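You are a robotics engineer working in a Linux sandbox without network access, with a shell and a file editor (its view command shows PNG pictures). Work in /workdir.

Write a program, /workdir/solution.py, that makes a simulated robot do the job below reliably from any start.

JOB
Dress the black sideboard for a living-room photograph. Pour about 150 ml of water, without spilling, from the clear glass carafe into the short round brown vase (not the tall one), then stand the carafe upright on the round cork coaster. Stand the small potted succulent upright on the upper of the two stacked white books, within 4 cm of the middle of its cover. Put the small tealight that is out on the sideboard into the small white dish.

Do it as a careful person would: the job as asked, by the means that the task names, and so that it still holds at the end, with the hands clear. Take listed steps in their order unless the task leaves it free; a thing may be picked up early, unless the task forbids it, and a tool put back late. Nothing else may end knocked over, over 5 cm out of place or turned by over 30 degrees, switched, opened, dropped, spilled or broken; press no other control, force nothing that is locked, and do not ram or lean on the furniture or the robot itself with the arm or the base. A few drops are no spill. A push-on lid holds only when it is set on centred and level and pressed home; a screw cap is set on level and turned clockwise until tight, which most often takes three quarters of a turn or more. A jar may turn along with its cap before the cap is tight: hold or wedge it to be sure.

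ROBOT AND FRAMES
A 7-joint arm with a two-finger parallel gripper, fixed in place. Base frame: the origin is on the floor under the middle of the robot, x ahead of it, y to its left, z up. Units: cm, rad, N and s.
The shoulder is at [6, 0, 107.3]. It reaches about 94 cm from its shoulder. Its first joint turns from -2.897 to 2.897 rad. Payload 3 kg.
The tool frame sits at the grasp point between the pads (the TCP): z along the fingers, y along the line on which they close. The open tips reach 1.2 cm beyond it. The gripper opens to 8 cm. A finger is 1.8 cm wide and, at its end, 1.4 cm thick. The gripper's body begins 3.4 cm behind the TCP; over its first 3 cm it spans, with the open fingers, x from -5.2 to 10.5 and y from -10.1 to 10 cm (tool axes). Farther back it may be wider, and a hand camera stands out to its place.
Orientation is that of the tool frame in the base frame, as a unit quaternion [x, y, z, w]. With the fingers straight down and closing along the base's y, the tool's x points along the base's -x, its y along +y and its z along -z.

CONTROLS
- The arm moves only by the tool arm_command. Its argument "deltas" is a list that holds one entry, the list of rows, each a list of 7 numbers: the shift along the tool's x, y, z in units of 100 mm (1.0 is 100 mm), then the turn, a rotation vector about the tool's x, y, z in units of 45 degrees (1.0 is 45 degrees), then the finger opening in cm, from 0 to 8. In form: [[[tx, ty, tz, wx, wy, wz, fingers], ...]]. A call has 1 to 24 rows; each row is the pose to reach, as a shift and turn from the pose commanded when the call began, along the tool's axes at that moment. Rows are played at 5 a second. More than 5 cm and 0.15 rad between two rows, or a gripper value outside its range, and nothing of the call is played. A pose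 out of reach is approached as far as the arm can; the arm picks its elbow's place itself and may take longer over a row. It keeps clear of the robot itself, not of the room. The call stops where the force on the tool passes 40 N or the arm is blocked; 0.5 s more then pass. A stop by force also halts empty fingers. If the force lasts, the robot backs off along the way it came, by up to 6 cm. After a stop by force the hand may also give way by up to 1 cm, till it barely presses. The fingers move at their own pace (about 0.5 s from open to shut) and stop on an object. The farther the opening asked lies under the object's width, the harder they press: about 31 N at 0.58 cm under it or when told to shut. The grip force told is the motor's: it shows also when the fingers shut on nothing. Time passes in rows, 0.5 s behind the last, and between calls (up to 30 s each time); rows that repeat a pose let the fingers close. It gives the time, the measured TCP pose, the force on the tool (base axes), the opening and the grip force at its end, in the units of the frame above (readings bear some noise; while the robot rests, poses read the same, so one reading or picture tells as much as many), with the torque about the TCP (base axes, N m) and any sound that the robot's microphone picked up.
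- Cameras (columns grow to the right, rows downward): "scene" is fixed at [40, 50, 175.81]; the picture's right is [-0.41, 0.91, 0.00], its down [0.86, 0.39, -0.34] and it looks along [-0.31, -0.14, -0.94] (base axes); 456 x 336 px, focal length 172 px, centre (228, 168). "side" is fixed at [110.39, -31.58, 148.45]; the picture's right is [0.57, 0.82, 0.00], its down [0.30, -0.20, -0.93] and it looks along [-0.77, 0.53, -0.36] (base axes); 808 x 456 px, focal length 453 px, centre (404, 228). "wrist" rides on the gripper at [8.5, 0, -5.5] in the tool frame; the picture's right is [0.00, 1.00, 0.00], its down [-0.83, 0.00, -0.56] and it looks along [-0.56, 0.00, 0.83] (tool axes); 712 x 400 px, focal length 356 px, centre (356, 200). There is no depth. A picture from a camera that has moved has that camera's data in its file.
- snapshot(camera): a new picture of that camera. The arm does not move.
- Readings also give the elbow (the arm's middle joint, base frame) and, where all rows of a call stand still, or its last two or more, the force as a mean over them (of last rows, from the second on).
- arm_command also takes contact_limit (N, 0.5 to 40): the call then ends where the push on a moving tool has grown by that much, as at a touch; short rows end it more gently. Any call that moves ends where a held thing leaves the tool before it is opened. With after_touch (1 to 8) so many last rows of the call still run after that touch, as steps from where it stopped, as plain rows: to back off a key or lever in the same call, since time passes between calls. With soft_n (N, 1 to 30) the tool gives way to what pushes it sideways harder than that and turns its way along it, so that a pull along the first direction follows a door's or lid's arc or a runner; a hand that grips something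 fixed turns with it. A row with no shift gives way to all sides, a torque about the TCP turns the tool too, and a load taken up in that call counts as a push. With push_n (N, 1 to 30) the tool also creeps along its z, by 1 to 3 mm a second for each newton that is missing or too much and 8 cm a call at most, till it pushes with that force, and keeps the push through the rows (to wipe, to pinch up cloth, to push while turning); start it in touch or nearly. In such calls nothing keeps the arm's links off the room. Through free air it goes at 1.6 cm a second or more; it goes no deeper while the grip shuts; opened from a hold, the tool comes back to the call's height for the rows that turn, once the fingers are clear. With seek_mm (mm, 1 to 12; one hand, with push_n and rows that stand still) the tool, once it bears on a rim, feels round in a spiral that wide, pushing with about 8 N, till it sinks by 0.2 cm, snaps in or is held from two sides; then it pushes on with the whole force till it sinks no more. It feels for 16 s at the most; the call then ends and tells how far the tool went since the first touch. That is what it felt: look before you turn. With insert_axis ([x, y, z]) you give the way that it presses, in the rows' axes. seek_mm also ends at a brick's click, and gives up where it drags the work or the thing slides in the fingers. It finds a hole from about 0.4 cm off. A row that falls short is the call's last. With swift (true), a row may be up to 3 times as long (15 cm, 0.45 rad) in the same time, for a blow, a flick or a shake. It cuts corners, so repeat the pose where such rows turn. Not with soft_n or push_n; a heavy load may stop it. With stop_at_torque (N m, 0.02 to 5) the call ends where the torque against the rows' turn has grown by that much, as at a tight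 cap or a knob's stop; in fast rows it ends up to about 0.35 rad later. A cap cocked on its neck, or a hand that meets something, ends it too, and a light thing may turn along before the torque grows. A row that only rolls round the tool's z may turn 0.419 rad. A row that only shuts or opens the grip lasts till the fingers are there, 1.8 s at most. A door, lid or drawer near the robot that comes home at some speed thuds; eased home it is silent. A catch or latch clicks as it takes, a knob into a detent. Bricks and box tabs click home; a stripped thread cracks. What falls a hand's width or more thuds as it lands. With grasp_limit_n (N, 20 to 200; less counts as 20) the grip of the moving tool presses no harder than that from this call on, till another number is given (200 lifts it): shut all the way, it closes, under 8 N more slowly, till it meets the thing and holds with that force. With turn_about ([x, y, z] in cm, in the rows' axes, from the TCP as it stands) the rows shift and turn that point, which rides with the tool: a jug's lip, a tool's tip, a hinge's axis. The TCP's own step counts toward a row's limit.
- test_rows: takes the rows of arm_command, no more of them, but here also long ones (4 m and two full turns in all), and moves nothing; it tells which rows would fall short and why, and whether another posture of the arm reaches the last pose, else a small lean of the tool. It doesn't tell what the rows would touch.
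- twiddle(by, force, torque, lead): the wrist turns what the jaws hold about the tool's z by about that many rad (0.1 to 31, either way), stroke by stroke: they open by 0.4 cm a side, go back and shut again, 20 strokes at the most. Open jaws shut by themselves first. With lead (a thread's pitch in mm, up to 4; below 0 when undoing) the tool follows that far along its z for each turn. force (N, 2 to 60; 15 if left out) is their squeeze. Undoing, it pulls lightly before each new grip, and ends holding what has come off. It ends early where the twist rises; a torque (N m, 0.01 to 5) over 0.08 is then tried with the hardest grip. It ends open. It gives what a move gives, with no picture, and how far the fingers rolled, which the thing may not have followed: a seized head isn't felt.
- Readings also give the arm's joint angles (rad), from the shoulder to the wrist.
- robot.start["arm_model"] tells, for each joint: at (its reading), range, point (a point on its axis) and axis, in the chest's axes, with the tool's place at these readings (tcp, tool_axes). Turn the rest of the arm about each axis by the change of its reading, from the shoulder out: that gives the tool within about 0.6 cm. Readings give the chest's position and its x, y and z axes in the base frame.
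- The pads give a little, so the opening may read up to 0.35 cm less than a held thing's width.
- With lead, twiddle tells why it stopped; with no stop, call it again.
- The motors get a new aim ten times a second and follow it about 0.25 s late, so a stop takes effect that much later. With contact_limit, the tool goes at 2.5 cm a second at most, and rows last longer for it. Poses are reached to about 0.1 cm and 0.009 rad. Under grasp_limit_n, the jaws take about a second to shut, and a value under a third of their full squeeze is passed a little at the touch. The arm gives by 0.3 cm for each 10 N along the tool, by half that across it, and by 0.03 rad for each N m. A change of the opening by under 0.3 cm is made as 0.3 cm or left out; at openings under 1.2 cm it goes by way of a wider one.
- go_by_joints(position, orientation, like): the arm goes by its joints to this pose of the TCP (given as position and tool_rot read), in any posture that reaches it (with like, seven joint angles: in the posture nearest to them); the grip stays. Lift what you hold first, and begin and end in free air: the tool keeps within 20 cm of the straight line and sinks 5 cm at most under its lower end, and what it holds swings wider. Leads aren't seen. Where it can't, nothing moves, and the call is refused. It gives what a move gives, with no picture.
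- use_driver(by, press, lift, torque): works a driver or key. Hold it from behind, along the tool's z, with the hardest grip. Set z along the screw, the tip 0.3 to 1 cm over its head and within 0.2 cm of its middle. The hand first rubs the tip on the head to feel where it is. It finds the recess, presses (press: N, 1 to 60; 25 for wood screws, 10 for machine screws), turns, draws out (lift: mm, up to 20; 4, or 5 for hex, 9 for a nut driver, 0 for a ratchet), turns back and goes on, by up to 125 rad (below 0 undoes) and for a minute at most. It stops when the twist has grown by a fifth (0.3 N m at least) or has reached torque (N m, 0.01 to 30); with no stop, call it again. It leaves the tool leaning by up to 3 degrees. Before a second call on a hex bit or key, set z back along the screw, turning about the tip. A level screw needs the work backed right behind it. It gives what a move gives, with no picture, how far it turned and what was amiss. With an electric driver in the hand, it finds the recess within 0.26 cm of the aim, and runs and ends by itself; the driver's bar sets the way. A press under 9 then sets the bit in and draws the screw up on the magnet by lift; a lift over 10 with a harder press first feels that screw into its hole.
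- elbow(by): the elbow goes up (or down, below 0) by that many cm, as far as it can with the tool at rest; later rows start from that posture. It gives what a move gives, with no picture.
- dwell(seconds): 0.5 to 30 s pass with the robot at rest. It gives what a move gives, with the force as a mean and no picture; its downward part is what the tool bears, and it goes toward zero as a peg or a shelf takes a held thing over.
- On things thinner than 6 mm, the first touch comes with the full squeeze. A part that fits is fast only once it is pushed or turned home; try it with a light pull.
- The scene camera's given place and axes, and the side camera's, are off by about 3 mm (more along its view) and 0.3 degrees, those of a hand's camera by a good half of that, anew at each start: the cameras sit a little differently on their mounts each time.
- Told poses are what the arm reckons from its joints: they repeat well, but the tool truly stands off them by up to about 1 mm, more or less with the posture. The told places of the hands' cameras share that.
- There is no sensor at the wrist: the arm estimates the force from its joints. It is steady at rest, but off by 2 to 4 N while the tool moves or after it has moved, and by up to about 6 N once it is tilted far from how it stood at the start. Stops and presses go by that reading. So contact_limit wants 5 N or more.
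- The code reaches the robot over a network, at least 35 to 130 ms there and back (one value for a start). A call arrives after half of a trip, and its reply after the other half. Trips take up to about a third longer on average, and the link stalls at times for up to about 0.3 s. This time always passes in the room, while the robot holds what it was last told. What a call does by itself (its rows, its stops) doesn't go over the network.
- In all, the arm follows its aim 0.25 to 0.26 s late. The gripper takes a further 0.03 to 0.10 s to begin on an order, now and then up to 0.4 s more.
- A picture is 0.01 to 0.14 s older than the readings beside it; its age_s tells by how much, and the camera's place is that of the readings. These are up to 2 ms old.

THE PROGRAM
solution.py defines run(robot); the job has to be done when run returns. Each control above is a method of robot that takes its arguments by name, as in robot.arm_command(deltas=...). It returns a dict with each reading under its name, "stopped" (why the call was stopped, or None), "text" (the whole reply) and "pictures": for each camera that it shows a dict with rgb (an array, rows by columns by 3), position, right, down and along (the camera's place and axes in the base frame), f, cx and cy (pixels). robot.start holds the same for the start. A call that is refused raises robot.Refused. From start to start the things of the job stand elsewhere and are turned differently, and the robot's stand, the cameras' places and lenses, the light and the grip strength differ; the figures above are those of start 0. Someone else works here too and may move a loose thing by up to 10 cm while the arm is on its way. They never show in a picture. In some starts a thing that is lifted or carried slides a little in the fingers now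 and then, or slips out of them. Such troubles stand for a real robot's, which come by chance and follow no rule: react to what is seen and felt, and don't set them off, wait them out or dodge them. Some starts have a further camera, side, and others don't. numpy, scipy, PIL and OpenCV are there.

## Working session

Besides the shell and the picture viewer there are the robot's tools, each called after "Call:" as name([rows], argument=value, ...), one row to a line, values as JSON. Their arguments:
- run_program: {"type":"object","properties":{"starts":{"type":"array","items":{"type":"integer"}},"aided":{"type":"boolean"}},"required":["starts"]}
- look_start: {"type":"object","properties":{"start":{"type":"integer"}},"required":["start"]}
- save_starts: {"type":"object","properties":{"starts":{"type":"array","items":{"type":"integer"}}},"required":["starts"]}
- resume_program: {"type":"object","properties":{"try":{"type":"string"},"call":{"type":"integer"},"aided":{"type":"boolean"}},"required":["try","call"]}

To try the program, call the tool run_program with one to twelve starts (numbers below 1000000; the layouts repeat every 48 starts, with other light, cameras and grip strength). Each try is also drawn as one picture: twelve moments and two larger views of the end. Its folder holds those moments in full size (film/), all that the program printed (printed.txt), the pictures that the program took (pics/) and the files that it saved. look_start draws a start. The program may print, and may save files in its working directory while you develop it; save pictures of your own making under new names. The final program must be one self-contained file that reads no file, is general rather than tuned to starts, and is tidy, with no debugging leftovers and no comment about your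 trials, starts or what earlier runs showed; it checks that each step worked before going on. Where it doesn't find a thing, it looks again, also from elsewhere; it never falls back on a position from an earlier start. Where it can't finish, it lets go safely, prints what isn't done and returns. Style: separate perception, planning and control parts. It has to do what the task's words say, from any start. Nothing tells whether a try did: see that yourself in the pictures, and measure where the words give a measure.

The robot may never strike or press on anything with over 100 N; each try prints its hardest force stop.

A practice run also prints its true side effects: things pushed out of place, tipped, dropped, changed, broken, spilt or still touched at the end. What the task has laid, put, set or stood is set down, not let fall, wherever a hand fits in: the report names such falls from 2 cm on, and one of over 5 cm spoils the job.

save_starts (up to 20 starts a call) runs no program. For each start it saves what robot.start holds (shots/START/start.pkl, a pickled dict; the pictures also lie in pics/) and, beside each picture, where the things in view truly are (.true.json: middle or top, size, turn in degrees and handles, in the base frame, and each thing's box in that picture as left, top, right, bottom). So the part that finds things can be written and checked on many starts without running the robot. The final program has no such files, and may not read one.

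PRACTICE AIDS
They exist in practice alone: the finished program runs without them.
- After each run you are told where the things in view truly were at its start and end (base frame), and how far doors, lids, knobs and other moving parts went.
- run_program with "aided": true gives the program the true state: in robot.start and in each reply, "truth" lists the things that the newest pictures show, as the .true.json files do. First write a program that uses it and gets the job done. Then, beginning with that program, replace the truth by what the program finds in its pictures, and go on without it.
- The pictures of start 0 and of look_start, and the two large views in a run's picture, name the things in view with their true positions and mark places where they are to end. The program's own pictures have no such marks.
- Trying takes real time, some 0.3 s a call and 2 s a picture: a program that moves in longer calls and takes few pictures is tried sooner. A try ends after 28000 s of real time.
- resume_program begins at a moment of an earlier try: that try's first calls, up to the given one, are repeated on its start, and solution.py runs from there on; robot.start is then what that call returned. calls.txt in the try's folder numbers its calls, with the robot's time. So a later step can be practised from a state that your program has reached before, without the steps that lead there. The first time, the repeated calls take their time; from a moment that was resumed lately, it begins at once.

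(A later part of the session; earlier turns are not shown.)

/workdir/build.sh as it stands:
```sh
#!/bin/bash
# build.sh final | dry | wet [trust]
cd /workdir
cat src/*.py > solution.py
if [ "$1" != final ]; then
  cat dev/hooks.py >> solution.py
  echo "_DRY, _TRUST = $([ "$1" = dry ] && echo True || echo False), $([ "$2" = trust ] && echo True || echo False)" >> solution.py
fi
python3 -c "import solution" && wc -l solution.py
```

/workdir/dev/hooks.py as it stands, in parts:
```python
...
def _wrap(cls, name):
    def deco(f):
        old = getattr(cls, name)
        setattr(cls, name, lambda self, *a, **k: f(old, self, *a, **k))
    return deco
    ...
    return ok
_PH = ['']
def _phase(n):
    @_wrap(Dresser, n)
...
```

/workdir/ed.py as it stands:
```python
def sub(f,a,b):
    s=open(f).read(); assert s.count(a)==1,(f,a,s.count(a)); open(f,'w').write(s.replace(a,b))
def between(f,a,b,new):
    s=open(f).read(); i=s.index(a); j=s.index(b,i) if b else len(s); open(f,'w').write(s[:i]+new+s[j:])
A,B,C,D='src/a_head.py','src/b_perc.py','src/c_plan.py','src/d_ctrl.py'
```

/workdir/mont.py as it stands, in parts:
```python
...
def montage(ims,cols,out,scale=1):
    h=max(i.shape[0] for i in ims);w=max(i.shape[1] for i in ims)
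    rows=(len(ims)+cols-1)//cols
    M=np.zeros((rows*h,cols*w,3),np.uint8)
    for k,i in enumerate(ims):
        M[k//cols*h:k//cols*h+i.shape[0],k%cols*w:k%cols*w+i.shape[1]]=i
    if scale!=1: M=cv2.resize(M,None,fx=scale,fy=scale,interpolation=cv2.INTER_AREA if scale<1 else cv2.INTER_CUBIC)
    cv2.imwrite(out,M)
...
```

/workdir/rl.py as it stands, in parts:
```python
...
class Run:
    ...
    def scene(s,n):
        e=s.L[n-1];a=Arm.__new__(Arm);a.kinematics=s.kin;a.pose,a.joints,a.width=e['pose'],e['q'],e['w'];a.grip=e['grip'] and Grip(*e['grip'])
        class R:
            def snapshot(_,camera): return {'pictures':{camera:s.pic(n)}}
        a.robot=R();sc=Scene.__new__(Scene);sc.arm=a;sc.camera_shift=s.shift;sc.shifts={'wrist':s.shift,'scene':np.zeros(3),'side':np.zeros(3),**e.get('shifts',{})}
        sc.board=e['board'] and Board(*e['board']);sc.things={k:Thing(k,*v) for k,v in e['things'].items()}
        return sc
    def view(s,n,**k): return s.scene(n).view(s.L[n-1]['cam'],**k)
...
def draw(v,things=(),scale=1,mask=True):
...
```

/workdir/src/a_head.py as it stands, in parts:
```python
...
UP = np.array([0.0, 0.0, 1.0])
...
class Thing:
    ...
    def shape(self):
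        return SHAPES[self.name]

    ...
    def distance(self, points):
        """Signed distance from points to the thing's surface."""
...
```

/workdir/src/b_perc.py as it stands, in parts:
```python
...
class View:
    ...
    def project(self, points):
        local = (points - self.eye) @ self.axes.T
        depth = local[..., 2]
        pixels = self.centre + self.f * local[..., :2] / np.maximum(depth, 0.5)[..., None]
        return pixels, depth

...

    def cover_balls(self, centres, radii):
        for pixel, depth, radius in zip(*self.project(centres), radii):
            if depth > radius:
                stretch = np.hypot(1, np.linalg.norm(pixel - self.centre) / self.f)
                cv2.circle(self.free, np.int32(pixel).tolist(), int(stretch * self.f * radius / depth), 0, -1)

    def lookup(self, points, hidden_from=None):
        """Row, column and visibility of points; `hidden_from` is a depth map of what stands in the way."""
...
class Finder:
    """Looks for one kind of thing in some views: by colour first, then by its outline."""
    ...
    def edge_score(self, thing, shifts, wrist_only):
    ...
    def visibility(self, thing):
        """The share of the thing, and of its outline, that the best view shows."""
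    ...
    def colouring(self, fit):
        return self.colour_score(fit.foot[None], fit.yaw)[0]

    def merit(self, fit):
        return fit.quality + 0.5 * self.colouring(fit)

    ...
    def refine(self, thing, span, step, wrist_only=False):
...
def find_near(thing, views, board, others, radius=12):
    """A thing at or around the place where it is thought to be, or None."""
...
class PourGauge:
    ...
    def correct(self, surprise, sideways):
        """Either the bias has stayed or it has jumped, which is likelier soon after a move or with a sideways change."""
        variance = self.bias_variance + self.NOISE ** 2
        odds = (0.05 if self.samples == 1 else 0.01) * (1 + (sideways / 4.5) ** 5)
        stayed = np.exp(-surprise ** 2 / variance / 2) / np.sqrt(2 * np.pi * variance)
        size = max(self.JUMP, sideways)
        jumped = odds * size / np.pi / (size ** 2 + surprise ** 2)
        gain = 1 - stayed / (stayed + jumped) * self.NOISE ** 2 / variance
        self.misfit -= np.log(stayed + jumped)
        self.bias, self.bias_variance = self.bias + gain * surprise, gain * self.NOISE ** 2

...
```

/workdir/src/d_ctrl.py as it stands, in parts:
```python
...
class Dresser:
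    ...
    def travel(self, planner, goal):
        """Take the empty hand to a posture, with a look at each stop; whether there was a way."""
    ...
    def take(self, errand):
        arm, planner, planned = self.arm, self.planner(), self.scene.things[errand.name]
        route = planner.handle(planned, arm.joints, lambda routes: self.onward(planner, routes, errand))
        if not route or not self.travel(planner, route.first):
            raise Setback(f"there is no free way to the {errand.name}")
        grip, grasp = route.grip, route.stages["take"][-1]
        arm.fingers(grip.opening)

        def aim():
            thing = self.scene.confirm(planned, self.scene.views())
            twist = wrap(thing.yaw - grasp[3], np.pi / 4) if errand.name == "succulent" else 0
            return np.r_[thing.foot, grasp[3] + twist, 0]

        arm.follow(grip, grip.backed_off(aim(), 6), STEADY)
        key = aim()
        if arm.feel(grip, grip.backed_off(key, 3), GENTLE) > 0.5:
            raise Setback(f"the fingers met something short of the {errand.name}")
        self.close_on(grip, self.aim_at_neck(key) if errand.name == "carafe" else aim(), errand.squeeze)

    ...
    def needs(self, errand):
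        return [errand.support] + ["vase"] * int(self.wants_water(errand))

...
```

View /workdir/v/a.jpg

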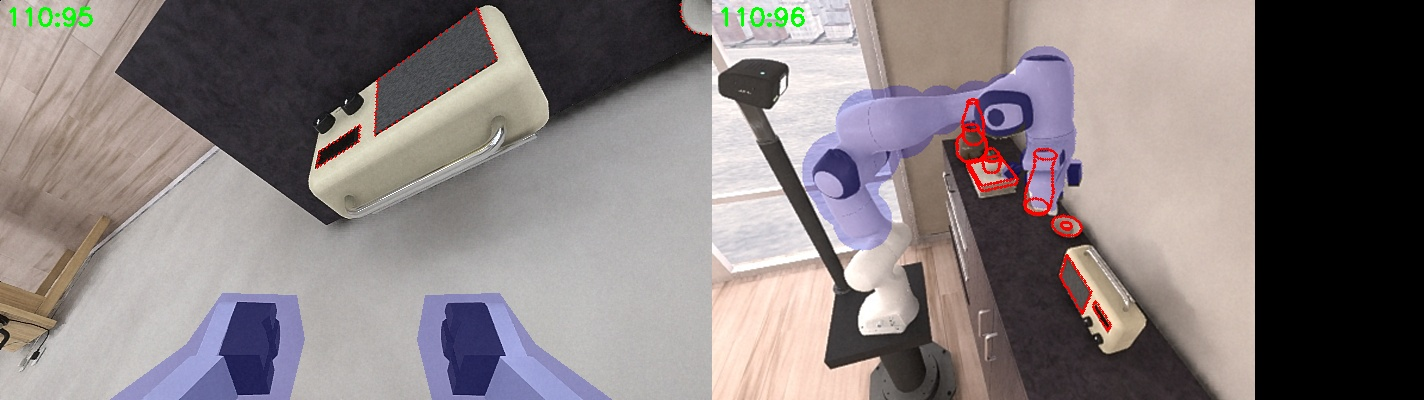

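```bash
cd /workdir && cat src/c_plan.py
```

```text
# ======================================================================================
# Planning
# ======================================================================================

# Balls round the gripper's body, its camera and the last link: centre in the tool frame, and radius.
HAND_BALLS = np.array(
    [(0, y, -8.0, 3.0) for y in np.linspace(-7.4, 7.4, 6)]
    + [(0, y, -5.3, 2.2) for y in np.linspace(-8.2, 8.2, 6)]
    + [(a * x, b * y, z, radius) for a in (-1, 1) for b in (-1, 1)
       for x, y, z, radius in ((1.9, 9.2, -9.5, 1.2), (1.1, 9.2, -4.6, 1.2), (1.8, 7.0, -12.3, 2.1))]
    + [(-4.2, y, z, 1.4) for y in (-1.2, 1.2) for z in (-5.6, -7.2)]
    + [(9.2, -0.9, -6.6, 1.9), (9.2, 0.9, -6.6, 1.9), (5.5, 0, -8.3, 1.5)]
    + [(0, 0, z, 4.7) for z in (-12.5, -15.5, -19, -22, -25)])
ARM_RADII = np.array([8.0, 8.0, 8.5, 8.5, 7.5, 7.5, 5.5, 5.2, 5.1, 5.2, 5.3])
POSTS = (((6, 0), 9.0, 116.0), ((-16, 17), 4.0, 150.0))  # the robot's base and mast: axis, radius, top
HEAD, HEAD_RADIUS = np.array([-14.0, 17.0, 155.0]), 11.0
WALLS = BOARD_HALF + [10.5, 0.3]  # from the middle of the sideboard, along and across it
FAR = 12.0               # a clearance beyond which nothing matters
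STRAIGHT_ELBOW = 0.5     # reading of the fourth joint at full stretch
TURN_RADIUS = 32.0       # a turn of one radian takes as long as a shift by this much

HELD_WIDTHS = {"carafe": (6.3, 7.4), "succulent": (7.4, 7.87), "tealight": (3.2, 4.1)}  # openings of a sound grip
LOOK_TILT, READY_TILT, LAST_TILT = np.radians([58, 70, 102])


class Kinematics:
    """The arm's geometry, for many postures at once."""

    def __init__(self, start):
        model, chest = start["arm_model"], np.array(start["chest position"], float)
        self.reference = np.array(model["at"])
        self.axes, self.points = unit(model["axis"]), np.array(model["point"]) + chest
        self.low, self.high = np.array(model["range"]).T
        self.low[3] = STRAIGHT_ELBOW
        self.tcp = np.array(model["tcp"]) + chest
        self.frame = Rotation.from_matrix(np.array(model["tool_axes"]).T).as_matrix()
        self.shoulder = self.points[1]

    def chain(self, joints):
        """Tool positions, tool frames, joint points and joint axes."""
        change = np.atleast_2d(joints) - self.reference
        rotation, shift = np.tile(np.eye(3), (len(change), 1, 1)), np.zeros((len(change), 3))
        points, axes = np.empty((2, len(change), 7, 3))
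        for j, angle in enumerate(change.T[..., None, None]):
            points[:, j], axes[:, j] = rotation @ self.points[j] + shift, rotation @ self.axes[j]
            cross = np.cross(np.eye(3), self.axes[j])
            rotation = rotation @ (np.eye(3) + np.sin(angle) * cross + (1 - np.cos(angle)) * (cross @ cross))
            shift = points[:, j] - rotation @ self.points[j]
        return rotation @ self.tcp + shift, rotation @ self.frame, points, axes

    def solve(self, positions, frames, seeds, rounds=50):
        """Postures near the seeds that reach the poses, and whether they do."""
        joints = np.array(seeds, float)
        for left in range(rounds, -1, -1):
            tcp, frame, points, axes = self.chain(joints)
            error = np.hstack([(positions - tcp) / 30, rotvec_of(frames @ frame.transpose(0, 2, 1))])
            size = np.linalg.norm(error, axis=1)
            if left == 0 or size.max() < 1e-3:
                return joints, size < 4e-3
            rates = np.concatenate([np.cross(axes, tcp[:, None] - points) / 30, axes], 2)
            damping = (1e-4 + 0.02 * np.minimum(size, 1) ** 2)[:, None, None] * np.eye(6)
            step = (rates @ np.linalg.solve(rates.transpose(0, 2, 1) @ rates + damping, error[..., None]))[..., 0]
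            step /= np.maximum(1, 2 * np.abs(step).max(1, keepdims=True))
            joints = np.clip(joints + step, self.low + 0.03, self.high - 0.03)

    def postures(self, positions, frames, count, random):
        """Elbow-up postures for the poses, with the index of the pose that each one reaches."""
        index = np.repeat(np.arange(len(positions)), count)
        seeds = random.uniform([-0.9, -0.6, -0.9, 1.2, -2.0, 1.0, -3.0], [0.9, 1.0, 0.9, 2.6, 2.0, 2.8, 1.5],
                               (len(index), 7))
        seeds[::3, [0, 2, 4]] *= 0.2
        seeds[1::3, :3] *= 1.7
        seeds[:, 0] += bearing((positions[index] - self.shoulder).T)
        joints, reached = self.solve(positions[index], frames[index], seeds)
        return joints[reached], index[reached]

    def track(self, joints, positions, frames):
        """The postures that the arm takes along tool paths, and the indices of the paths that it can follow."""
        postures, alive = np.empty(positions.shape[:2] + (7,)), np.arange(len(joints))
        for step in range(positions.shape[1]):
            moved, reached = self.solve(positions[alive, step], frames[alive, step], joints, rounds=3)
            good = reached & (np.abs(moved - joints).max(1) < 0.5)
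            alive, joints = alive[good], moved[good]
            postures[alive, step] = joints
            if not len(alive):
                break
        return postures[alive], alive

    def margin(self, joints):
        return np.minimum(joints - self.low, self.high - joints).min(-1)

    def balls(self, joints):
        """Centres and radii of balls round the arm, from the shoulder to the wrist."""
        points, axes = self.chain(joints)[2:]
        shoulder, elbow, wrist = points[:, 1], points[:, 3], points[:, 4]
        upper, hinge, fore, side = axes[:, 2], axes[:, 3], axes[:, 4], axes[:, 5]
        arm = np.stack([shoulder + 13 * upper, shoulder + 22 * upper, elbow + 5 * hinge, elbow - 5 * hinge,
                        wrist - 29 * fore, wrist - 22 * fore, wrist - 15 * fore + 6 * side,
                        wrist - 7 * fore + 8 * side, wrist + 8.5 * side, wrist + 4 * side, wrist], 1)
        return arm, ARM_RADII


def overlook(kinematics, direction):
    """A posture high above everything, with the wrist camera facing outward."""
    position = kinematics.shoulder * [1, 1, 0] + 30 * heading(direction) + (TOP + 50) * UP
    seed = [[direction, -0.5, 0, 1.5, 0, 2.1, 0]]
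    return kinematics.solve(position, tool_frame(direction, np.pi / 2, np.pi), seed)[0][0]


def carried(balls, positions, frames):
    """Centres and radii of balls that ride on the tool."""
    return positions[..., None, :] + balls[:, :3] @ np.swapaxes(frames, -1, -2), balls[:, 3]


def finger_balls(opening):
    return np.array([(0, side * (opening / 2 + out), z, radius)
                     for side in (-1, 1) for out, z, radius in ((0.7, 0.2, 1.1), (1.2, -2.0, 1.5))])


@dataclass(frozen=True, eq=False)
class Room:
    """What the robot has to keep clear of."""
    board: Board
    things: list
    headroom: float = 0.0  # kept free above the whole sideboard, for things whose place is not known

    def without(self, *names):
        return replace(self, things=[thing for thing in self.things if thing.name not in names])

    def clearance(self, centres, radii, top=True, wall_slack=0.0):
        """The least gap between a set of balls and the walls, the things and, if asked, the sideboard."""
        local = self.board.local(centres)
        gap = np.minimum(WALLS[1] - local[..., 1], WALLS[0] - np.abs(local[..., 0])) + wall_slack
        if top:
            gap = np.minimum(gap, box_distance(local, *BOARD_HALF, self.headroom))
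        x, y, z = np.ascontiguousarray(np.moveaxis(centres, -1, 0))
        for thing in self.things:
            reach = radii + FAR + thing.shape.reach
            near = ((x - thing.foot[0]) ** 2 + (y - thing.foot[1]) ** 2 < reach ** 2) \
                & (z < thing.foot[2] + thing.shape.height + FAR + radii)
            gap[near] = np.minimum(gap[near], thing.distance(centres[near]))
        return np.minimum((gap - radii).min(-1), FAR)

    def arm_clearance(self, kinematics, joints):
        """The same for whole postures, which also have to keep the forearm and the hand off the robot itself."""
        flat = joints.reshape(-1, 7)
        centres, radii = kinematics.balls(flat)
        own = np.minimum(own_clearance(centres[:, 2:], radii[2:]),
                         own_clearance(*carried(HAND_BALLS[::3], *kinematics.chain(flat)[:2])))
        return np.minimum(self.clearance(centres, radii), own).reshape(joints.shape[:-1])


def own_clearance(centres, radii):
    """The least gap between a set of balls and the robot's base, mast and head."""
    gap = np.linalg.norm(centres - HEAD, axis=-1) - HEAD_RADIUS
    for axis, radius, top in POSTS:
        beside = np.linalg.norm(centres[..., :2] - axis, axis=-1) - radius
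        gap = np.minimum(gap, np.hypot(np.maximum(beside, 0), np.maximum(centres[..., 2] - top, 0)))
    return (gap - radii).min(-1)


def attitude(keys):
    """A key is a thing's foot, its yaw and its tilt about its own x; this gives the thing's axes."""
    yaw, tilt = keys[..., 3], keys[..., 4, None]
    left = heading(yaw + np.pi / 2)
    return np.stack([heading(yaw), left * np.cos(tilt) + UP * np.sin(tilt),
                     UP * np.cos(tilt) - left * np.sin(tilt)], -1)


def shifted(key, shift):
    return key + np.r_[shift, 0, 0]


@dataclass(frozen=True, eq=False)
class Grip:
    """How the tool holds a thing: the TCP and the tool's axes in the thing's own frame."""
    name: str
    point: np.ndarray
    frame: np.ndarray
    opening: float = OPEN

    def poses(self, keys):
        axes = attitude(keys)
        return keys[..., :3] + axes @ self.point, axes @ self.frame

    def key_at(self, position, frame):
        axes = frame @ self.frame.T
        key = np.array([0, 0, 0, bearing(axes[:, 0]), np.arctan2(axes[2, 1], axes[2, 2])])
        return shifted(key, position - attitude(key) @ self.point)

    def backed_off(self, key, back, up=0.0):
        return shifted(key, up * UP - back * self.poses(key)[1][:, 2])

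    def raised(self, key, rise):
        """Higher by `rise`; a hand that leans over the thing draws it up along the fingers at first."""
        fingers = self.poses(key)[1][:, 2]
        return self.backed_off(key, min(rise, 8) / -fingers[2], max(rise - 8, 0)) if fingers[2] < -0.5 \
            else shifted(key, rise * UP)

    def slid(self, shift, turned):
        """The grip after the thing's top has shifted and turned in the fingers."""
        top = SHAPES[self.name].height * UP
        return replace(self, point=(self.point - top - shift) @ turned + top, frame=turned.T @ self.frame)

    def in_tool(self, points):
        return (points - self.point) @ self.frame

    @cached_property
    def load(self):
        """Balls round the held thing and the fingers on it, in the tool frame."""
        shape = SHAPES[self.name]
        size = min(0.4 * shape.radius, shape.height / 2)
        heights = np.linspace(size, shape.height - size, int(shape.height / 6) + 1)
        centres = np.vstack([ring(np.interp(z, *shape.profile.T) - size, z, 5) for z in heights])
        balls = np.column_stack([self.in_tool(centres), np.full(len(centres), 1.3 * size)])
        return np.vstack([balls, finger_balls(HELD_WIDTHS[self.name][1])])


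CARAFE_GRIP = Grip("carafe", np.array([-0.3, 0, 20.0]), tool_frame(0, 0))  # level, round its waist


def grips_for(thing):
    """Ways to hold a thing: the grip, the yaws that it may be taken at, and a cost."""
    def grip(height, pitch, roll, behind, opening=OPEN):
        return Grip(thing.name, np.array([-behind, 0, height]), tool_frame(0, np.radians(pitch), roll), opening)

    if thing.name == "carafe":
        return [(CARAFE_GRIP, np.radians(np.arange(0, 360, 15)), 0)]
    if thing.name == "succulent":
        # The pot is wider than the fingers open; the base of the rosette fits across its narrow sides.
        return [(grip(8.1, *lean), thing.yaw + np.radians(np.arange(0, 360, 45)), cost) for *lean, cost in
                ((90, np.pi, 0, 0), (90, np.pi, 0.7, 5), (82, np.pi, 0.5, 10), (82, 0, 0.5, 10))]
    return [(grip(height, *lean, opening=5.6), np.radians(np.arange(0, 360, 12)), cost) for height, *lean, cost in
            ((1.55, 90, np.pi, 0, 0), (1.65, 80, np.pi, 0.2, 2), (1.75, 71, np.pi, 0.4, 4), (1.7, 75, 0, 0.3, 4),
             (1.8, 63, np.pi, 0.55, 6), (1.8, 60, 0, 0.55, 6))]


def pour_key(vase, yaw, side, tilt, back=0.0, up=0.0):
    """The tilted carafe with its lip over the vase's mouth, or drawn back from there; side 1 pours to the right."""
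    height, radius = SHAPES["carafe"].profile[-1]
    key = np.array([0, 0, 0, yaw, side * tilt])
    over_mouth = vase.shape.height + 2.7 + 5.2 * np.cos(tilt) + up
    back += 0.7 + 2.5 * max(np.cos(tilt) - 0.15, 0)  # the gripper's lower end passes close by the vase's neck
    lip = vase.foot + over_mouth * UP + 1.5 * side * heading(yaw + np.pi / 2) - back * heading(yaw)
    return shifted(key, lip - attitude(key) @ [0, -side * radius, height])


def pour_stations(vase, yaw, side):
    """The carafe upright short of the vase, tilted so that the camera sees past it, and ready to pour."""
    return [pour_key(vase, yaw, side, 0.0, back=17, up=11), pour_key(vase, yaw, side, LOOK_TILT, back=17, up=5),
            pour_key(vase, yaw, side, READY_TILT, up=2)]


def spread(corners, counts):
    """Keys along straight pieces between the corners, without the first corner."""
    return np.vstack([a + (b - a) * np.arange(1, n + 1)[:, None] / n for a, b, n in zip(corners, corners[1:], counts)])


def legs(positions, frames, speed):
    """A tool path as rows, five a second, cut into calls that each speed up and slow down smoothly."""
    turns = Rotation.from_matrix(frames)
    lengths = np.maximum(np.linalg.norm(np.diff(positions, axis=0), axis=1),
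                         TURN_RADIUS * (turns[:-1].inv() * turns[1:]).magnitude())
    run = np.r_[0, np.cumsum(5 * lengths / speed + 1e-6)]
    calls = int(np.ceil(run[-1] / 21))
    rows = np.arange(1, np.ceil(run[-1] / calls) + min(3, int(run[-1])) + 1)
    pace = np.minimum(np.minimum(rows, rows[::-1]), 4)
    shares = (np.arange(calls)[:, None] + np.cumsum(pace) / pace.sum()) / calls
    return [(np.column_stack([np.interp(at, run, axis) for axis in positions.T]), Slerp(run, turns)(at).as_matrix())
            for at in np.minimum(shares, 1) * run[-1]]


@dataclass(frozen=True, eq=False)
class Route:
    """A way through the stages of handling one thing, as far as it has been planned."""
    grip: Grip
    first: np.ndarray   # posture at the beginning
    joints: np.ndarray  # posture at the end
    key: np.ndarray     # the thing at the end
    cost: float = 0.0
    stages: dict = field(default_factory=dict)  # what was chosen for "take", "pour" and "put"


def grouped(routes):
    """Routes by the key that they end at."""
    groups = {}
    for route in routes:
        groups.setdefault(tuple(route.key.round(3)), []).append(route)
    return [(group[0].key, group) for group in groups.values()]


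def tightness(gaps):
    return np.maximum(1 - gaps / 4, 0) ** 2 + np.maximum(1 - gaps / 1.5, 0) ** 2


class Planner:
    """Searches stage by stage for tool paths that the arm can follow without touching anything."""

    def __init__(self, kinematics, room, random):
        self.kinematics, self.room, self.random = kinematics, room, random

    def hand_gap(self, grip, keys, loaded=True, support=None):
        """The clearance of the hand, its fingers and what they hold."""
        poses, room = grip.poses(keys), self.room.without(grip.name)
        gaps = room.clearance(*carried(HAND_BALLS, *poses))
        slack = 1.5 if support else 0.0  # a support may lie so near the wall that its thing only just fits
        for balls, when in ((grip.load, loaded), (finger_balls(grip.opening), np.logical_not(loaded))):
            if np.any(when):
                tips = room.without(support).clearance(*carried(balls, *poses), top=False, wall_slack=slack)
                gaps = np.minimum(gaps, np.where(when, tips, FAR))
        return gaps

    def extend(self, options, keep, support=None, empty_steps=0):
        """The best of some options, each a route with its next choice, that choice's keys and its cost."""
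        if not options:
            return []
        routes, choices, keys, costs = zip(*options)
        grip, keys = routes[0].grip, np.array(keys)
        postures, alive = self.kinematics.track(np.array([route.joints for route in routes]), *grip.poses(keys))
        strain = np.maximum(1 - self.kinematics.margin(postures) / 0.35, 0) ** 2
        effort = np.array([routes[i].cost + costs[i] for i in alive]) + 3 * strain.max(1) + 3 * strain.mean(1) \
            + 0.2 * np.abs(np.diff(postures, axis=1)).max(2).sum(1)
        best, order, loaded = {}, np.argsort(effort), np.arange(keys.shape[1])[::-1] >= empty_steps
        for batch in (order[n:n + 40] for n in range(0, len(order), 40)):
            if sum(route.cost < effort[batch[0]] + 2 for route in best.values()) >= keep:
                break
            gaps = np.minimum(self.room.without(grip.name).arm_clearance(self.kinematics, postures[batch]),
                              self.hand_gap(grip, keys[alive[batch]], loaded, support))
            totals = effort[batch] + 4 * tightness(gaps).max(1) + 10 * tightness(gaps).mean(1)
            for n, gap, cost in zip(batch, gaps, totals):
                i, kind = alive[n], tuple(np.rint(postures[n, -1] / 0.5))
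                free = gap.min() > 0.3 or (loaded[0] and gap.min() > -0.5 and gap[3:].min() > 0.3)
                if free and (kind not in best or cost < best[kind].cost):
                    best[kind] = replace(routes[i], joints=postures[n, -1], key=keys[i, -1], cost=cost,
                                         stages={**routes[i].stages, **choices[i]})
        return sorted(best.values(), key=lambda route: route.cost)[:keep]

    def handle(self, thing, joints, rest):
        """The best whole route for a thing, or None; `rest` takes routes on from the grasp to their end."""
        found = []
        for grip, yaws, cost in grips_for(thing):
            if not any(route.cost < cost + 3 for route in found):
                found += rest(self.take(thing, grip, yaws, joints, cost))
        return min(found, key=lambda route: route.cost, default=None)

    def take(self, thing, grip, yaws, joints, cost):
        """Routes that come in on a thing; the stage is its keys at the stand-off, close by and at the grasp."""
        stand_offs = ((18, 3), (10, 14)) if thing.name == "carafe" else ((17, 0), (6, 6))
        grasps = np.array([np.r_[thing.foot, yaw, 0] for yaw in yaws])
        ways = [(grip.backed_off(key, *far), grip.backed_off(key, 6), key)
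                for key in grasps[self.hand_gap(grip, grasps, loaded=False) > 0.3] for far in stand_offs]
        if not ways:
            return []
        options = []
        starts = grip.poses(np.array(ways)[:, 0])
        for posture, i in zip(*self.kinematics.postures(*starts, 1500 // len(ways), self.random)):
            extra = cost + 2 * (i % 2) + 0.15 * np.abs(posture - joints).max()
            options.append((Route(grip, posture, posture, ways[i][0]), {"take": ways[i]},
                            spread(ways[i][:1] + ways[i], (1, 4, 3)), extra))
        return self.extend(options, keep=50 if thing.name == "carafe" else 16, empty_steps=8)

    def swing(self, grip, start, end, height, inward):
        """Keys that rise to a height above the top, swing round the shoulder, bent inward, and sink to the end."""
        ends = np.array([grip.raised(key, max(TOP + height - key[2], 0)) for key in (start, end)])
        out, share = (ends[:, :2] - self.kinematics.shoulder[:2]) @ [1, 1j], np.arange(1, 19) / 18
        arc = out[0] * (out[1] / out[0]) ** share
        arc *= 1 - inward * (1 - (2 * share - 1) ** 4) / np.abs(arc)
        across = spread(ends, (len(share),))
        across[:, :2] = np.column_stack([arc.real, arc.imag]) + self.kinematics.shoulder[:2]
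        return np.vstack([spread((start, ends[0]), (3,)), across, spread((ends[1], end), (3,))])

    def swings(self, grip, start, end, support=None, keep=3):
        """The lowest swings on which the hand is free, if possible above the sideboard, with their costs."""
        spare = 2 if grip.name == "carafe" else 0  # it may slide down as far as its rim
        ways = np.array([self.swing(grip, start, end, height + spare, inward)
                         for height in (3, 6, 10, 14, 22, 29) for inward in (0, 9, 18, -7)])
        gaps = self.hand_gap(grip, ways[:, 2:-2], support=support)
        beyond = ~self.room.board.holds(ways[..., :3], 2.0)
        length = np.linalg.norm(np.diff(ways[..., :3], axis=1), axis=2).sum(1)
        costs = 0.1 * (ways[..., 2].mean(1) - TOP) + 2 * beyond.mean(1) + 0.02 * length
        totals = (costs + 4 * tightness(gaps).max(1) + 10 * tightness(gaps).mean(1)).round(6)
        return [(ways[i], costs[i]) for i in np.unique(totals, return_index=True)[1] if gaps[i, 1:].min() > 0.3][:keep]

    def yaw_from_radial(self, key):
        return wrap(key[3] - bearing(key[:3] - self.kinematics.shoulder))

    def turned(self, start, foot, change):
        """The yaw at `foot` that lies `change` off what a plain swing from the start would give."""
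        before, after = (bearing(point - self.kinematics.shoulder) for point in (start[:3], foot))
        return start[3] + wrap(after - before) + change

    def pour(self, routes, vase):
        """Routes that go on through pouring; the stage is the way there, and the yaw and side to pour at."""
        if not routes:
            return []
        grip, pours = routes[0].grip, []
        for yaw in np.radians(np.arange(0, 360, 12)):
            for side in (-1, 1):
                stations = pour_stations(vase, yaw, side)
                keys = spread(stations + [pour_key(vase, yaw, side, LAST_TILT)] + stations[::-1], (5, 5, 3, 3, 5, 5))
                if self.hand_gap(grip, keys).min() > 1 \
                        and len(self.kinematics.postures(*grip.poses(keys[12:13]), 12, self.random)[0]):
                    pours.append((side, keys))
        options = []
        for start, group in grouped(routes):
            for side, keys in pours:
                change = self.yaw_from_radial(keys[-1]) - self.yaw_from_radial(start)
                keys = keys.copy()
                keys[:, 3] = yaw = self.turned(start, keys[-1, :3], change)
                for way, cost in self.swings(grip, start, keys[-1], keep=2):
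                    options += [(route, {"pour": (way, yaw, side)}, np.vstack([way, keys]), cost) for route in group]
        return self.extend(options, keep=30)

    def put(self, routes, spot, support, leeway=0.0):
        """Routes that go on to set the thing down and leave it; the stage is the way, the last key and the support."""
        options = []
        for start, group in grouped(routes):
            grip, ends = group[0].grip, []
            for change in np.radians(np.arange(-180, 181, 15)):
                shifts = np.vstack([np.zeros(3), ring(leeway, 0, 8)])
                keys = np.array([np.r_[spot + shift, self.turned(start, spot, change), 0] for shift in shifts])
                gaps = self.hand_gap(grip, keys, loaded=False, support=support)
                costs = 8 * tightness(gaps) + 2.5 * shifts.any(1)
                if gaps[costs.argmin()] > 0.3:
                    ends.append((costs.min() + 0.5 * abs(change), keys[costs.argmin()], 2.5 * (costs.argmin() > 0)))
            for _, end, aside in sorted(ends, key=lambda entry: entry[0])[:9]:
                over = grip.raised(end, 4)
                down_and_away = spread((over, end, grip.backed_off(end, 8)), (1, 3))
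                for way, cost in self.swings(grip, start, over, support):
                    keys = np.vstack([way, down_and_away])
                    options += [(route, {"put": (way, end, support)}, keys, cost + aside) for route in group]
        return self.extend(options, keep=1, support=support, empty_steps=4)

    def put_anywhere(self, route):
        """Routes that go on to set the thing on a free spot close by."""
        spots = self.room.board.place(grid(*(BOARD_HALF - 8), 4.0))
        spots = spots[self.room.clearance(spots[:, None] + UP, SHAPES[route.grip.name].radius, top=False) > 3]
        for spot in spots[np.argsort(np.linalg.norm(spots - route.key[:3], axis=1))][:40:4]:
            routes = self.put([route], spot, None)
            if routes:
                return routes
        return []

    def viewpoints(self, target, joints, name):
        """New postures from which the wrist camera would see the named thing at a point; the nearest first."""
        radial = bearing(target - self.kinematics.shoulder)
        distance = max(34, 2 * SHAPES[name].height, 26 + self.room.headroom)
        positions, frames = [], []
        for steep in np.radians([85, 65, 48]):
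            for yaw in radial + np.radians([0, -40, 40, -80, 80]):
                eye = target - distance * tool_frame(yaw, steep)[:, 2]
                sight = np.linspace(target, eye, 12)[3:]
                if all(thing.distance(sight).min() > 2 for thing in self.room.without(name).things):
                    for frame in (tool_frame(yaw, steep + CAMERA_TILT, np.pi), tool_frame(yaw, steep - CAMERA_TILT)):
                        positions.append(eye - frame @ CAMERA_AT)
                        frames.append(frame)
        postures = self.reachable(np.array(positions), np.array(frames), joints) if positions else []
        return [posture for posture in postures if np.linalg.norm(posture - joints) > 0.3]

    def reachable(self, positions, frames, joints):
        """A roomy posture for each of the poses that has one, the nearest first."""
        postures, index = self.kinematics.postures(positions, frames, 18, self.random)
        if not len(postures):
            return []
        good = (self.free_gap(postures) > 4) & (self.kinematics.margin(postures) > 0.12)
        chosen = {}
        for n in np.argsort(np.linalg.norm(postures - joints, axis=1) + 0.5 * np.abs(postures[:, 2])):
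            if good[n]:
                chosen.setdefault(index[n], postures[n])
        return list(chosen.values())

    def free_gap(self, joints):
        """The clearance of postures with open, empty fingers."""
        hand = carried(np.vstack([HAND_BALLS, finger_balls(OPEN)]), *self.kinematics.chain(joints.reshape(-1, 7))[:2])
        return np.minimum(self.room.arm_clearance(self.kinematics, joints),
                          self.room.clearance(*hand).reshape(joints.shape[:-1]))

    def travel(self, start, goal):
        """Postures through which the empty hand gets to the goal by its joints; none if no way is found."""
        ends, count = np.array([start, goal]), 150
        tcp, frame = self.kinematics.chain(ends)[:2]
        vias = []
        for n in (0, 1):
            rise, back, inward = self.random.uniform(0, [[28], [12], [0.3]], (3, count))[..., None]
            to_shoulder = (self.kinematics.shoulder - tcp[n]) * [1, 1, 0]
            lifted = tcp[n] + rise * UP - back * frame[n, :, 2] + inward * to_shoulder
            postures = self.kinematics.solve(lifted, frame[n], np.tile(ends[n], (count, 1)), rounds=8)[0]
            postures[count // 2:] += self.random.normal(0, 0.3, (count - count // 2, 7))
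            vias.append(np.vstack([ends[n], np.clip(postures, self.kinematics.low + 0.1, self.kinematics.high - 0.1)]))
        vias[0][1::5], vias[1][2::5] = start, goal
        ways = [(start, first, second, goal) for first, second in zip(*vias)]
        paths = np.array([spread(way, (8, 26, 8)) for way in ways])
        gaps, (start_gap, goal_gap) = self.free_gap(paths), self.free_gap(ends)
        to_start, to_goal = (np.linalg.norm(paths - end, axis=2) for end in ends)
        needed = np.minimum(3, np.minimum(start_gap - 0.5 + 4 * to_start, goal_gap - 0.5 + 4 * to_goal))
        steps = np.linalg.norm(np.diff(paths, axis=1, prepend=paths[:, :1]), axis=2)
        cost = np.where((gaps > needed).all(1), (steps * (1 + 8 * (1 - gaps / FAR) ** 2)).sum(1), np.inf)
        cost[0] -= 0.4
        if not np.isfinite(cost.min()):
            return []
        way = ways[cost.argmin()]
        return spread(way, [int(np.ceil(np.abs(b - a).max() / 1.1)) for a, b in zip(way, way[1:])])
```

```bash
cd /workdir && export OMP_NUM_THREADS=1 OPENBLAS_NUM_THREADS=1 && cat > t32.py <<'E'
from rl import *
r=Run('018_start110')
sc=r.scene(96); vs=[r.view(95),r.view(96)]
print({k:(t.foot,round(t.yaw,2)) for k,t in sc.things.items()})
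th=sc.things['tealight']
f=Finder('tealight',vs,sc.standing)
st=f.refine(th,1.2,0.2)
print('vis',f.visibility(th),'stayed',st,f.merit(st),f.colouring(st))
new=find_near(th,vs,sc.board,sc.standing)
print(new,f.visibility(new),f.merit(new),f.colouring(new))
for v in vs:
    g=Finder('tealight',[v],sc.standing); print(v.on_wrist,g.visibility(th),g.visibility(new),g.edge_score(new,np.zeros((1,3)),False),g.colouring(new),g.edge_score(st,np.zeros((1,3)),False),g.colouring(st))
print([ (o.name,o.distance(new.foot[None]+UP)) for o in sc.standing])
a=draw(vs[0],[new,th],2)[0:400,800:1424]; b=draw(vs[1],[new,th],6)[900:1500,1500:2124]
cv2.imwrite('v/a.jpg',np.vstack([a,b]))
E
python3 t32.py
```

```text
{'radio': (array([ 64.18, -30.24,  98.2 ]), np.float64(-1.56)), 'books': (array([54.73, 42.64, 98.2 ]), np.float64(-1.5)), 'succulent': (array([ 54.86,  42.76, 104.2 ]), np.float64(2.69)), 'vase': (array([50.92, 67.  , 98.2 ]), np.float64(0.0)), 'tall vase': (array([55.97, 84.41, 98.2 ]), np.float64(0.0)), 'carafe': (array([68.17, 17.65, 98.8 ]), np.float64(0.99)), 'dish': (array([73.34,  1.87, 98.2 ]), np.float64(0.0)), 'coaster': (array([68.01, 17.68, 98.2 ]), np.float64(0.0)), 'tealight': (array([73.27,  1.91, 99.  ]), np.float64(-0.43))}
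vis 1.0 stayed Thing(name='tealight', foot=array([72.67,  1.31, 99.  ]), yaw=np.float64(-0.43121915339586153), quality=np.float64(0.46180089166751226)) 0.7820184492429039 0.6404351151507833
Thing(name='tealight', foot=array([71.85, 11.41, 98.2 ]), yaw=np.float64(0.0), quality=np.float64(0.6874243305820382)) 0.6458333333333334 1.0586168929188626 0.7423851246736487
True 0.0 0.0 [0.] 0.0 [0.] 0.0
False 1.0 0.6458333333333334 [0.69] 0.7423851246736487 [0.46] 0.6404351151507833
[('radio', array([28.84])), ('books', array([20.3])), ('succulent', array([32.59])), ('vase', array([51.62])), ('tall vase', array([68.72])), ('carafe', array([1.86])), ('dish', array([4.39])), ('coaster', array([2.38])), ('tealight', array([7.78]))]
```

View /workdir/v/a.jpg

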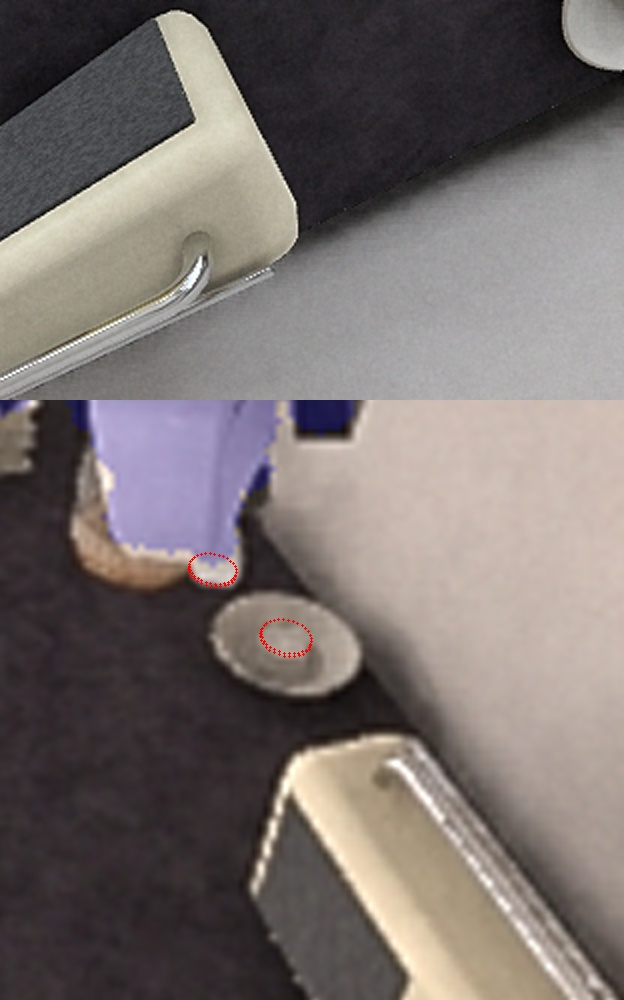

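```bash
cd /workdir && export OMP_NUM_THREADS=1 OPENBLAS_NUM_THREADS=1 && cp -r src src_bak3 && cat > t33.py <<'E'
from rl import *
ims=[]
import random as R
R.seed(1)
for d in ['018_start110','018_start112','018_start116','018_start119','017_start99','017_start103']:
    r=Run(d)
    ns=[i+1 for i,e in enumerate(r.L) if e['cam']=='scene' and e['board']]
    eye=r.view(ns[0]).eye
    ns.sort(key=lambda n:np.linalg.norm(r.L[n-1]['pose'][0]-eye))
    for n in ([96] if '110' in d else [ns[1]])+[ns[6]]:
        v=r.view(n); im=draw(v,(),2); 
        p=np.int32(v.project(r.L[n-1]['pose'][0]-8*r.L[n-1]['pose'][1][:,2])[0]*2); p=np.clip(p,[170,170],[im.shape[1]-170,im.shape[0]-170])
        ims.append(im[p[1]-170:p[1]+170,p[0]-170:p[0]+170])
montage(ims,4,'v/a.jpg',1)
E
python3 t33.py
```

```text
(no output)
```

View /workdir/v/a.jpg

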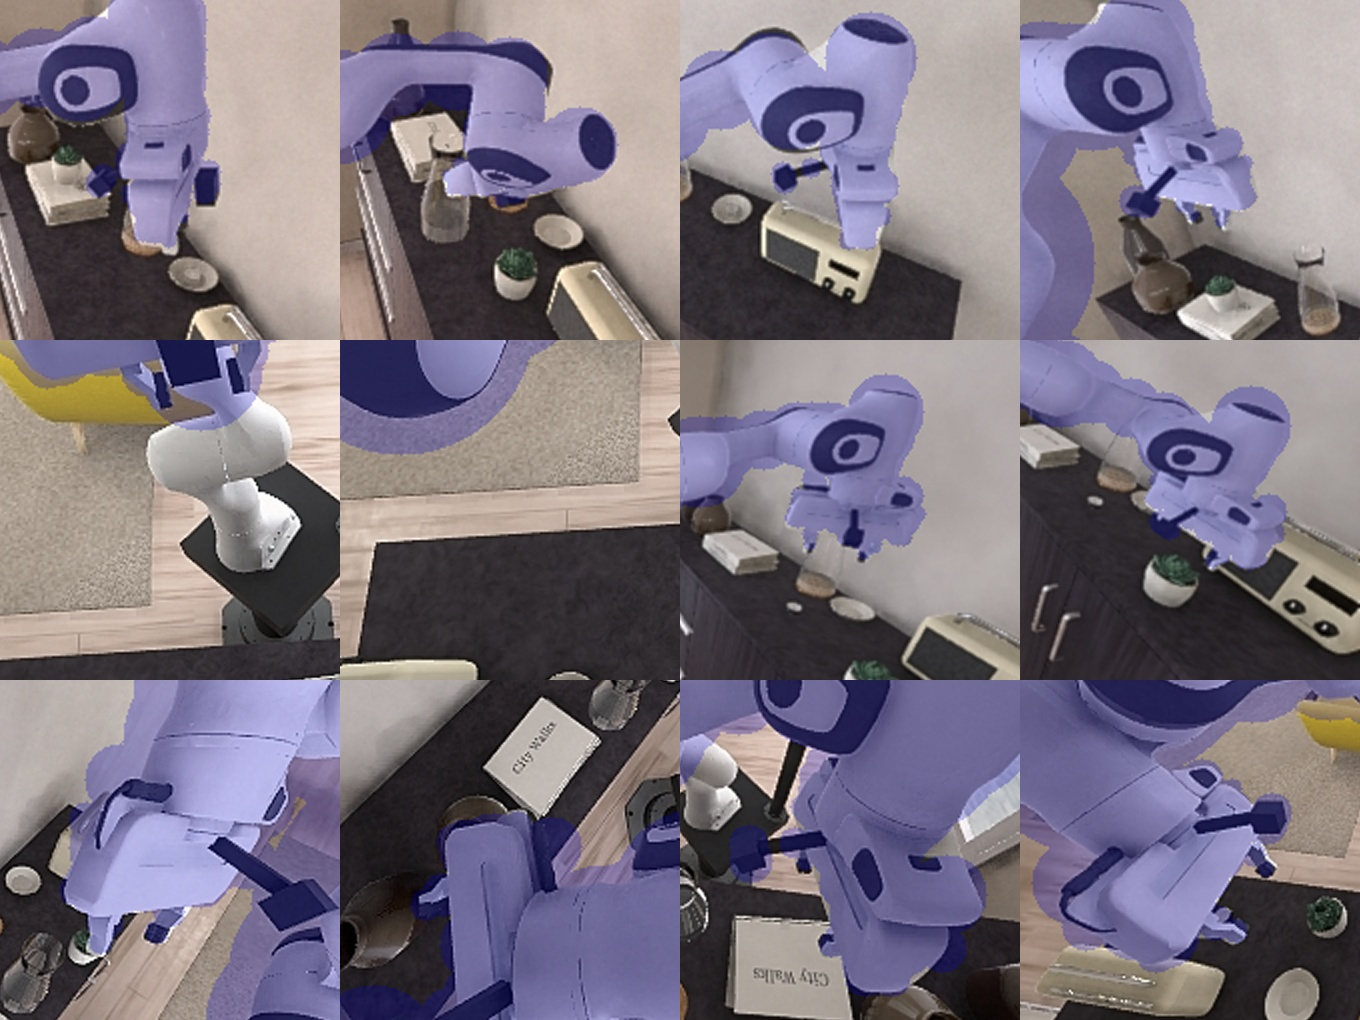

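```bash
cd /workdir && export OMP_NUM_THREADS=1 OPENBLAS_NUM_THREADS=1 && cat > e1.py <<'E'
from ed import *
sub(B,'''    def cover_balls(self, centres, radii):
        for pixel, depth, radius in zip(*self.project(centres), radii):
            if depth > radius:
                stretch = np.hypot(1, np.linalg.norm(pixel - self.centre) / self.f)
                cv2.circle(self.free, np.int32(pixel).tolist(), int(stretch * self.f * radius / depth), 0, -1)
''','''    def cover_balls(self, centres, radii):
        """The same for balls, with a margin for what sticks out of them and for the camera's error."""
        for pixel, depth, radius in zip(*self.project(centres), radii + 0.6):
            if depth > radius:
                stretch = np.hypot(1, np.linalg.norm(pixel - self.centre) / self.f)
                cv2.circle(self.free, np.int32(pixel).tolist(), int(stretch * self.f * radius / depth) + 3, 0, -1)
''')
sub(D,'''        if not route or not self.travel(planner, route.first):
            raise''','''        if not route or not self.travel(planner, route.first):
            self.scene.known -= {errand.name, *self.needs(errand)}
            raise''')
sub(B,'''"""Either the bias has stayed or it has jumped, which is likelier soon after a move or with a sideways change."""''','''"""The bias has either stayed or jumped; a jump is likelier soon after a move or with a sideways change."""''')
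E
python3 e1.py; python3 t32.py | sed -n 2,3p; awk 'length>120' src/*.py; cat lv2.py; python3 lv2.py runs/018_start*
```

```text
vis 1.0 stayed Thing(name='tealight', foot=array([72.67,  1.31, 99.  ]), yaw=np.float64(-0.43121915339586153), quality=np.float64(0.46180089166751226)) 0.7844382319643819 0.6452746805937394
Thing(name='tealight', foot=array([72.7 ,  1.34, 99.  ]), yaw=np.float64(-0.43121915339586153), quality=np.float64(0.4620167297338819)) 1.0 0.782932895210142 0.64183233095252
# water band height before/after, all usable wrist views.  usage: lv2.py t100 | t36:x0,y0,x1,y1
from rl import *
from scipy.ndimage import gaussian_filter1d as G
ZS=np.arange(-1.5,7.5,.02)
def strip(v,foot,half=45):
    a=bearing(v.eye-foot)+np.radians(np.arange(-half,half,1.))
    q=v.project(foot+5.25*heading(a)+ZS[:,None,None]*UP)[0]
    t=unit(np.gradient(q,axis=1)); q32=np.float32(q)
    return cv2.remap(np.float32(v.rgb),q32[...,0],q32[...,1],cv2.INTER_CUBIC), v.edge_strength(q,t[...,::-1]*[1,-1],.4).mean(1)
def peak(p,lo,hi):
    k=np.where((ZS>lo)&(ZS<hi),p,-9).argmax(); w=np.maximum(p-.6*p[k],0)*(abs(ZS-ZS[k])<.35); return (w@ZS/(w.sum()+1e-9)),p[k]
def measure(d,p0,p1,show=False):
    sh=wrist_camera_shift(pic(d+'/pics/000_wrist.png')); out=[[],[]]; ims=[]
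    for f in sorted(glob.glob(d+'/pics/*_wrist.png')):
        v=View(pic(f),sh,8.)
        for k,foot in enumerate((np.r_[p0,TOP],np.r_[p1,TOP+.6])):
            el=np.degrees(np.arcsin(unit(v.eye-foot-3*UP)[2])); dist=np.linalg.norm(v.eye-foot)
            if el>61 or dist>80 or v.lookup(foot+np.vstack([ring(5.4,5),ring(5.4,0)]))[2].mean()<.9: continue
            F=Finder('carafe',[v],[]); t=F.refine(Thing('carafe',foot),.6,.15)
            if t.quality<.45: continue
            side=np.cross(UP,unit((v.eye-foot)*[1,1,0])); im,e=strip(v,foot+side*((t.foot-foot)@side))
            blue=im[...,2]-(0.55*im[...,0] if k else 0)
            g=np.median(np.gradient(G(blue,3,axis=0),axis=0),1)
            (zb,gb),(zt,gt)=peak(g,-.6,1.6),peak(e,2.0,6.3)
            z2,g2=peak(g,zb+.5,zb+.95)
            if k and g2>.4*gb and z2>zb+.4: zb,gb=z2,g2
            if gt>.25: out[k].append((zt-zb,zt,(np.cos(np.radians(el))/dist)**2))
            if show: print(' ',f[-13:],k,f'el{el:.0f} d{dist:.0f} q{t.quality:.2f} top {zt:.2f} ({gt:.2f}) bottom {zb:.2f} ({gb:.2f}) band {zt-zb:.2f}')
    res=[]
    for o in out:
        o=np.array(o)
        if not len(o): res.append((np.nan,np.nan,0)); continue
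        s=o[np.argsort(o[:,0])]; med=s[np.searchsorted(np.cumsum(s[:,2]),s[:,2].sum()*.25),0]; o=o[abs(o[:,0]-med)<.25]
        res.append((np.average(o[:,0],weights=o[:,2]),np.average(o[:,1],weights=o[:,2]),len(o)))
    (b0,t0,n0),(b1,t1,n1)=res
    print(d[5:],f'band {b0:.2f} ({n0}) -> {b1:.2f} ({n1}) drop {b0-b1:.2f} = {86.6*(b0-b1):.0f} ml | top drop {t0-t1:.2f} = {86.6*(t0-t1):.0f} ml',flush=True)
if __name__=='__main__':
  for a in sys.argv[1:]:
    if ':' in a:
        d,p=a.split(':'); d=sorted(glob.glob(f'runs/*{d}'))[-1]; p=np.array(eval(p),float); p0,p1=p[:2],p[2:]
    else:
        r=Run(a); d=r.d; held=[n for n,e in enumerate(r.L,1) if e['grip'] and e['grip'][0]=='carafe']
        p0,p1=r.true(held[0]-1,'carafe')[:2],r.true(len(r.L),'carafe')[:2]
    measure(d,p0,p1,bool(os.environ.get('V')))
018_start108 band 4.22 (5) -> 2.53 (4) drop 1.69 = 146 ml | top drop 2.18 = 189 ml
018_start110 band 4.21 (4) -> 2.54 (4) drop 1.68 = 145 ml | top drop 1.54 = 134 ml
018_start112 band 3.99 (3) -> 2.30 (4) drop 1.69 = 147 ml | top drop 1.53 = 132 ml
018_start113 band 4.20 (12) -> 2.35 (4) drop 1.85 = 160 ml | top drop 1.83 = 158 ml
018_start116 band 4.48 (2) -> 2.72 (7) drop 1.76 = 153 ml | top drop 1.68 = 145 ml
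018_start118 band 4.80 (5) -> 3.08 (9) drop 1.71 = 148 ml | top drop 1.31 = 113 ml
018_start119 band 4.17 (2) -> 2.43 (10) drop 1.75 = 151 ml | top drop 1.71 = 148 ml
018_start121 band 4.77 (4) -> 2.94 (8) drop 1.83 = 159 ml | top drop 1.45 = 126 ml
```

```bash
cd /workdir && grep -n -i "refus" runs/018_start113/calls.txt runs/018_start119/calls.txt | head; grep -n -B6 -A3 "go refused" runs/018_start119/printed.txt | cut -c1-170 | head -70; sed -n 1,30p runs/018_start119/calls.txt | cut -c1-200
```

```text
20-  seen tealight [44.17 36.41 98.2 ] 0 q0.86 err [0.07 0.01]
21-9s > seek
22-9s > look_at
23-   t 19.7 [ 15.39  27.06 151.95] F [1.0, 2.3, -0.3] w 8.01 0.1 q [ 1.32 -0.28 -0.28  1.12  0.45  2.4  -0.04] 
24-   pic 6 wrist
25-   pic 7 scene
26:20s go refused
27-[ 1.3   0.   -0.15  1.24  0.89  1.78  0.79]
28-   pic 8 wrist
29-   pic 9 scene
30:20s go refused
31-[ 1.28  0.   -0.14  1.24  0.89  1.78  0.78]
32-   pic 10 wrist
33-   pic 11 scene
34:20s go refused
35-[ 1.28  0.   -0.14  1.24  0.89  1.78  0.78]
36-   pic 12 wrist
37-   pic 13 scene
38:20s go refused
39-[ 1.28  0.   -0.14  1.24  0.89  1.78  0.78]
40-   pic 14 wrist
41-   pic 15 scene
42-   t 31.0 [ 18.3   24.38 155.41] F [1.7, 1.2, -0.7] w 8.01 0.0 q [ 1.12  0.1  -0.65  0.59  1.13  2.84  0.13] 
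43-   pic 16 wrist
44-   pic 17 scene
45:31s go refused
46-[ 1.19  0.19 -0.32  0.98  1.23  1.99  0.86]
47-   pic 18 wrist
48-   pic 19 scene
--
443-   t 337.6 [ 23.08  24.66 148.25] F [1.4, 0.5, -1.4] w 4.71 0.0 q [ 0.99 -0.41 -0.01  1.35 -0.01  2.2   0.01] 
444-   pic 129 wrist
445-   pic 130 scene
446-   pic 131 wrist
447-   pic 132 scene
448-Done, with about 151 ml poured.
449:                                                                                                                                                                      
1 0.3 s snapshot
2 2.6 s go_by_joints
3 2.6 s snapshot
4 4.6 s go_by_joints
5 4.7 s snapshot
6 6.7 s go_by_joints
7 6.8 s snapshot
8 8.9 s go_by_joints
9 9.0 s snapshot
10 19.7 s go_by_joints
11 19.8 s snapshot
12 19.9 s snapshot
13 21.8 s snapshot
14 21.9 s snapshot
15 23.8 s snapshot
16 23.9 s snapshot
17 25.7 s snapshot
18 25.8 s snapshot
19 27.6 s snapshot
20 27.7 s snapshot
21 31.0 s go_by_joints
22 31.1 s snapshot
23 31.2 s snapshot
24 32.8 s snapshot
25 32.9 s snapshot
26 36.4 s go_by_joints
27 36.5 s snapshot
28 36.6 s snapshot
29 39.5 s go_by_joints
30 39.6 s snapshot
```

```bash
cd /workdir && cat > e1.py <<'E'
from ed import *
sub('dev/hooks.py','''_PH = ['']
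''','''@_wrap(Arm, 'call')
def _(old, self, control, **k):
    try: return old(self, control, **k)
    except self.robot.Refused as e: print('REFUSED', e); raise
_PH = ['']
''')
E
python3 e1.py; ./build.sh wet
```

```text
1848 solution.py
```

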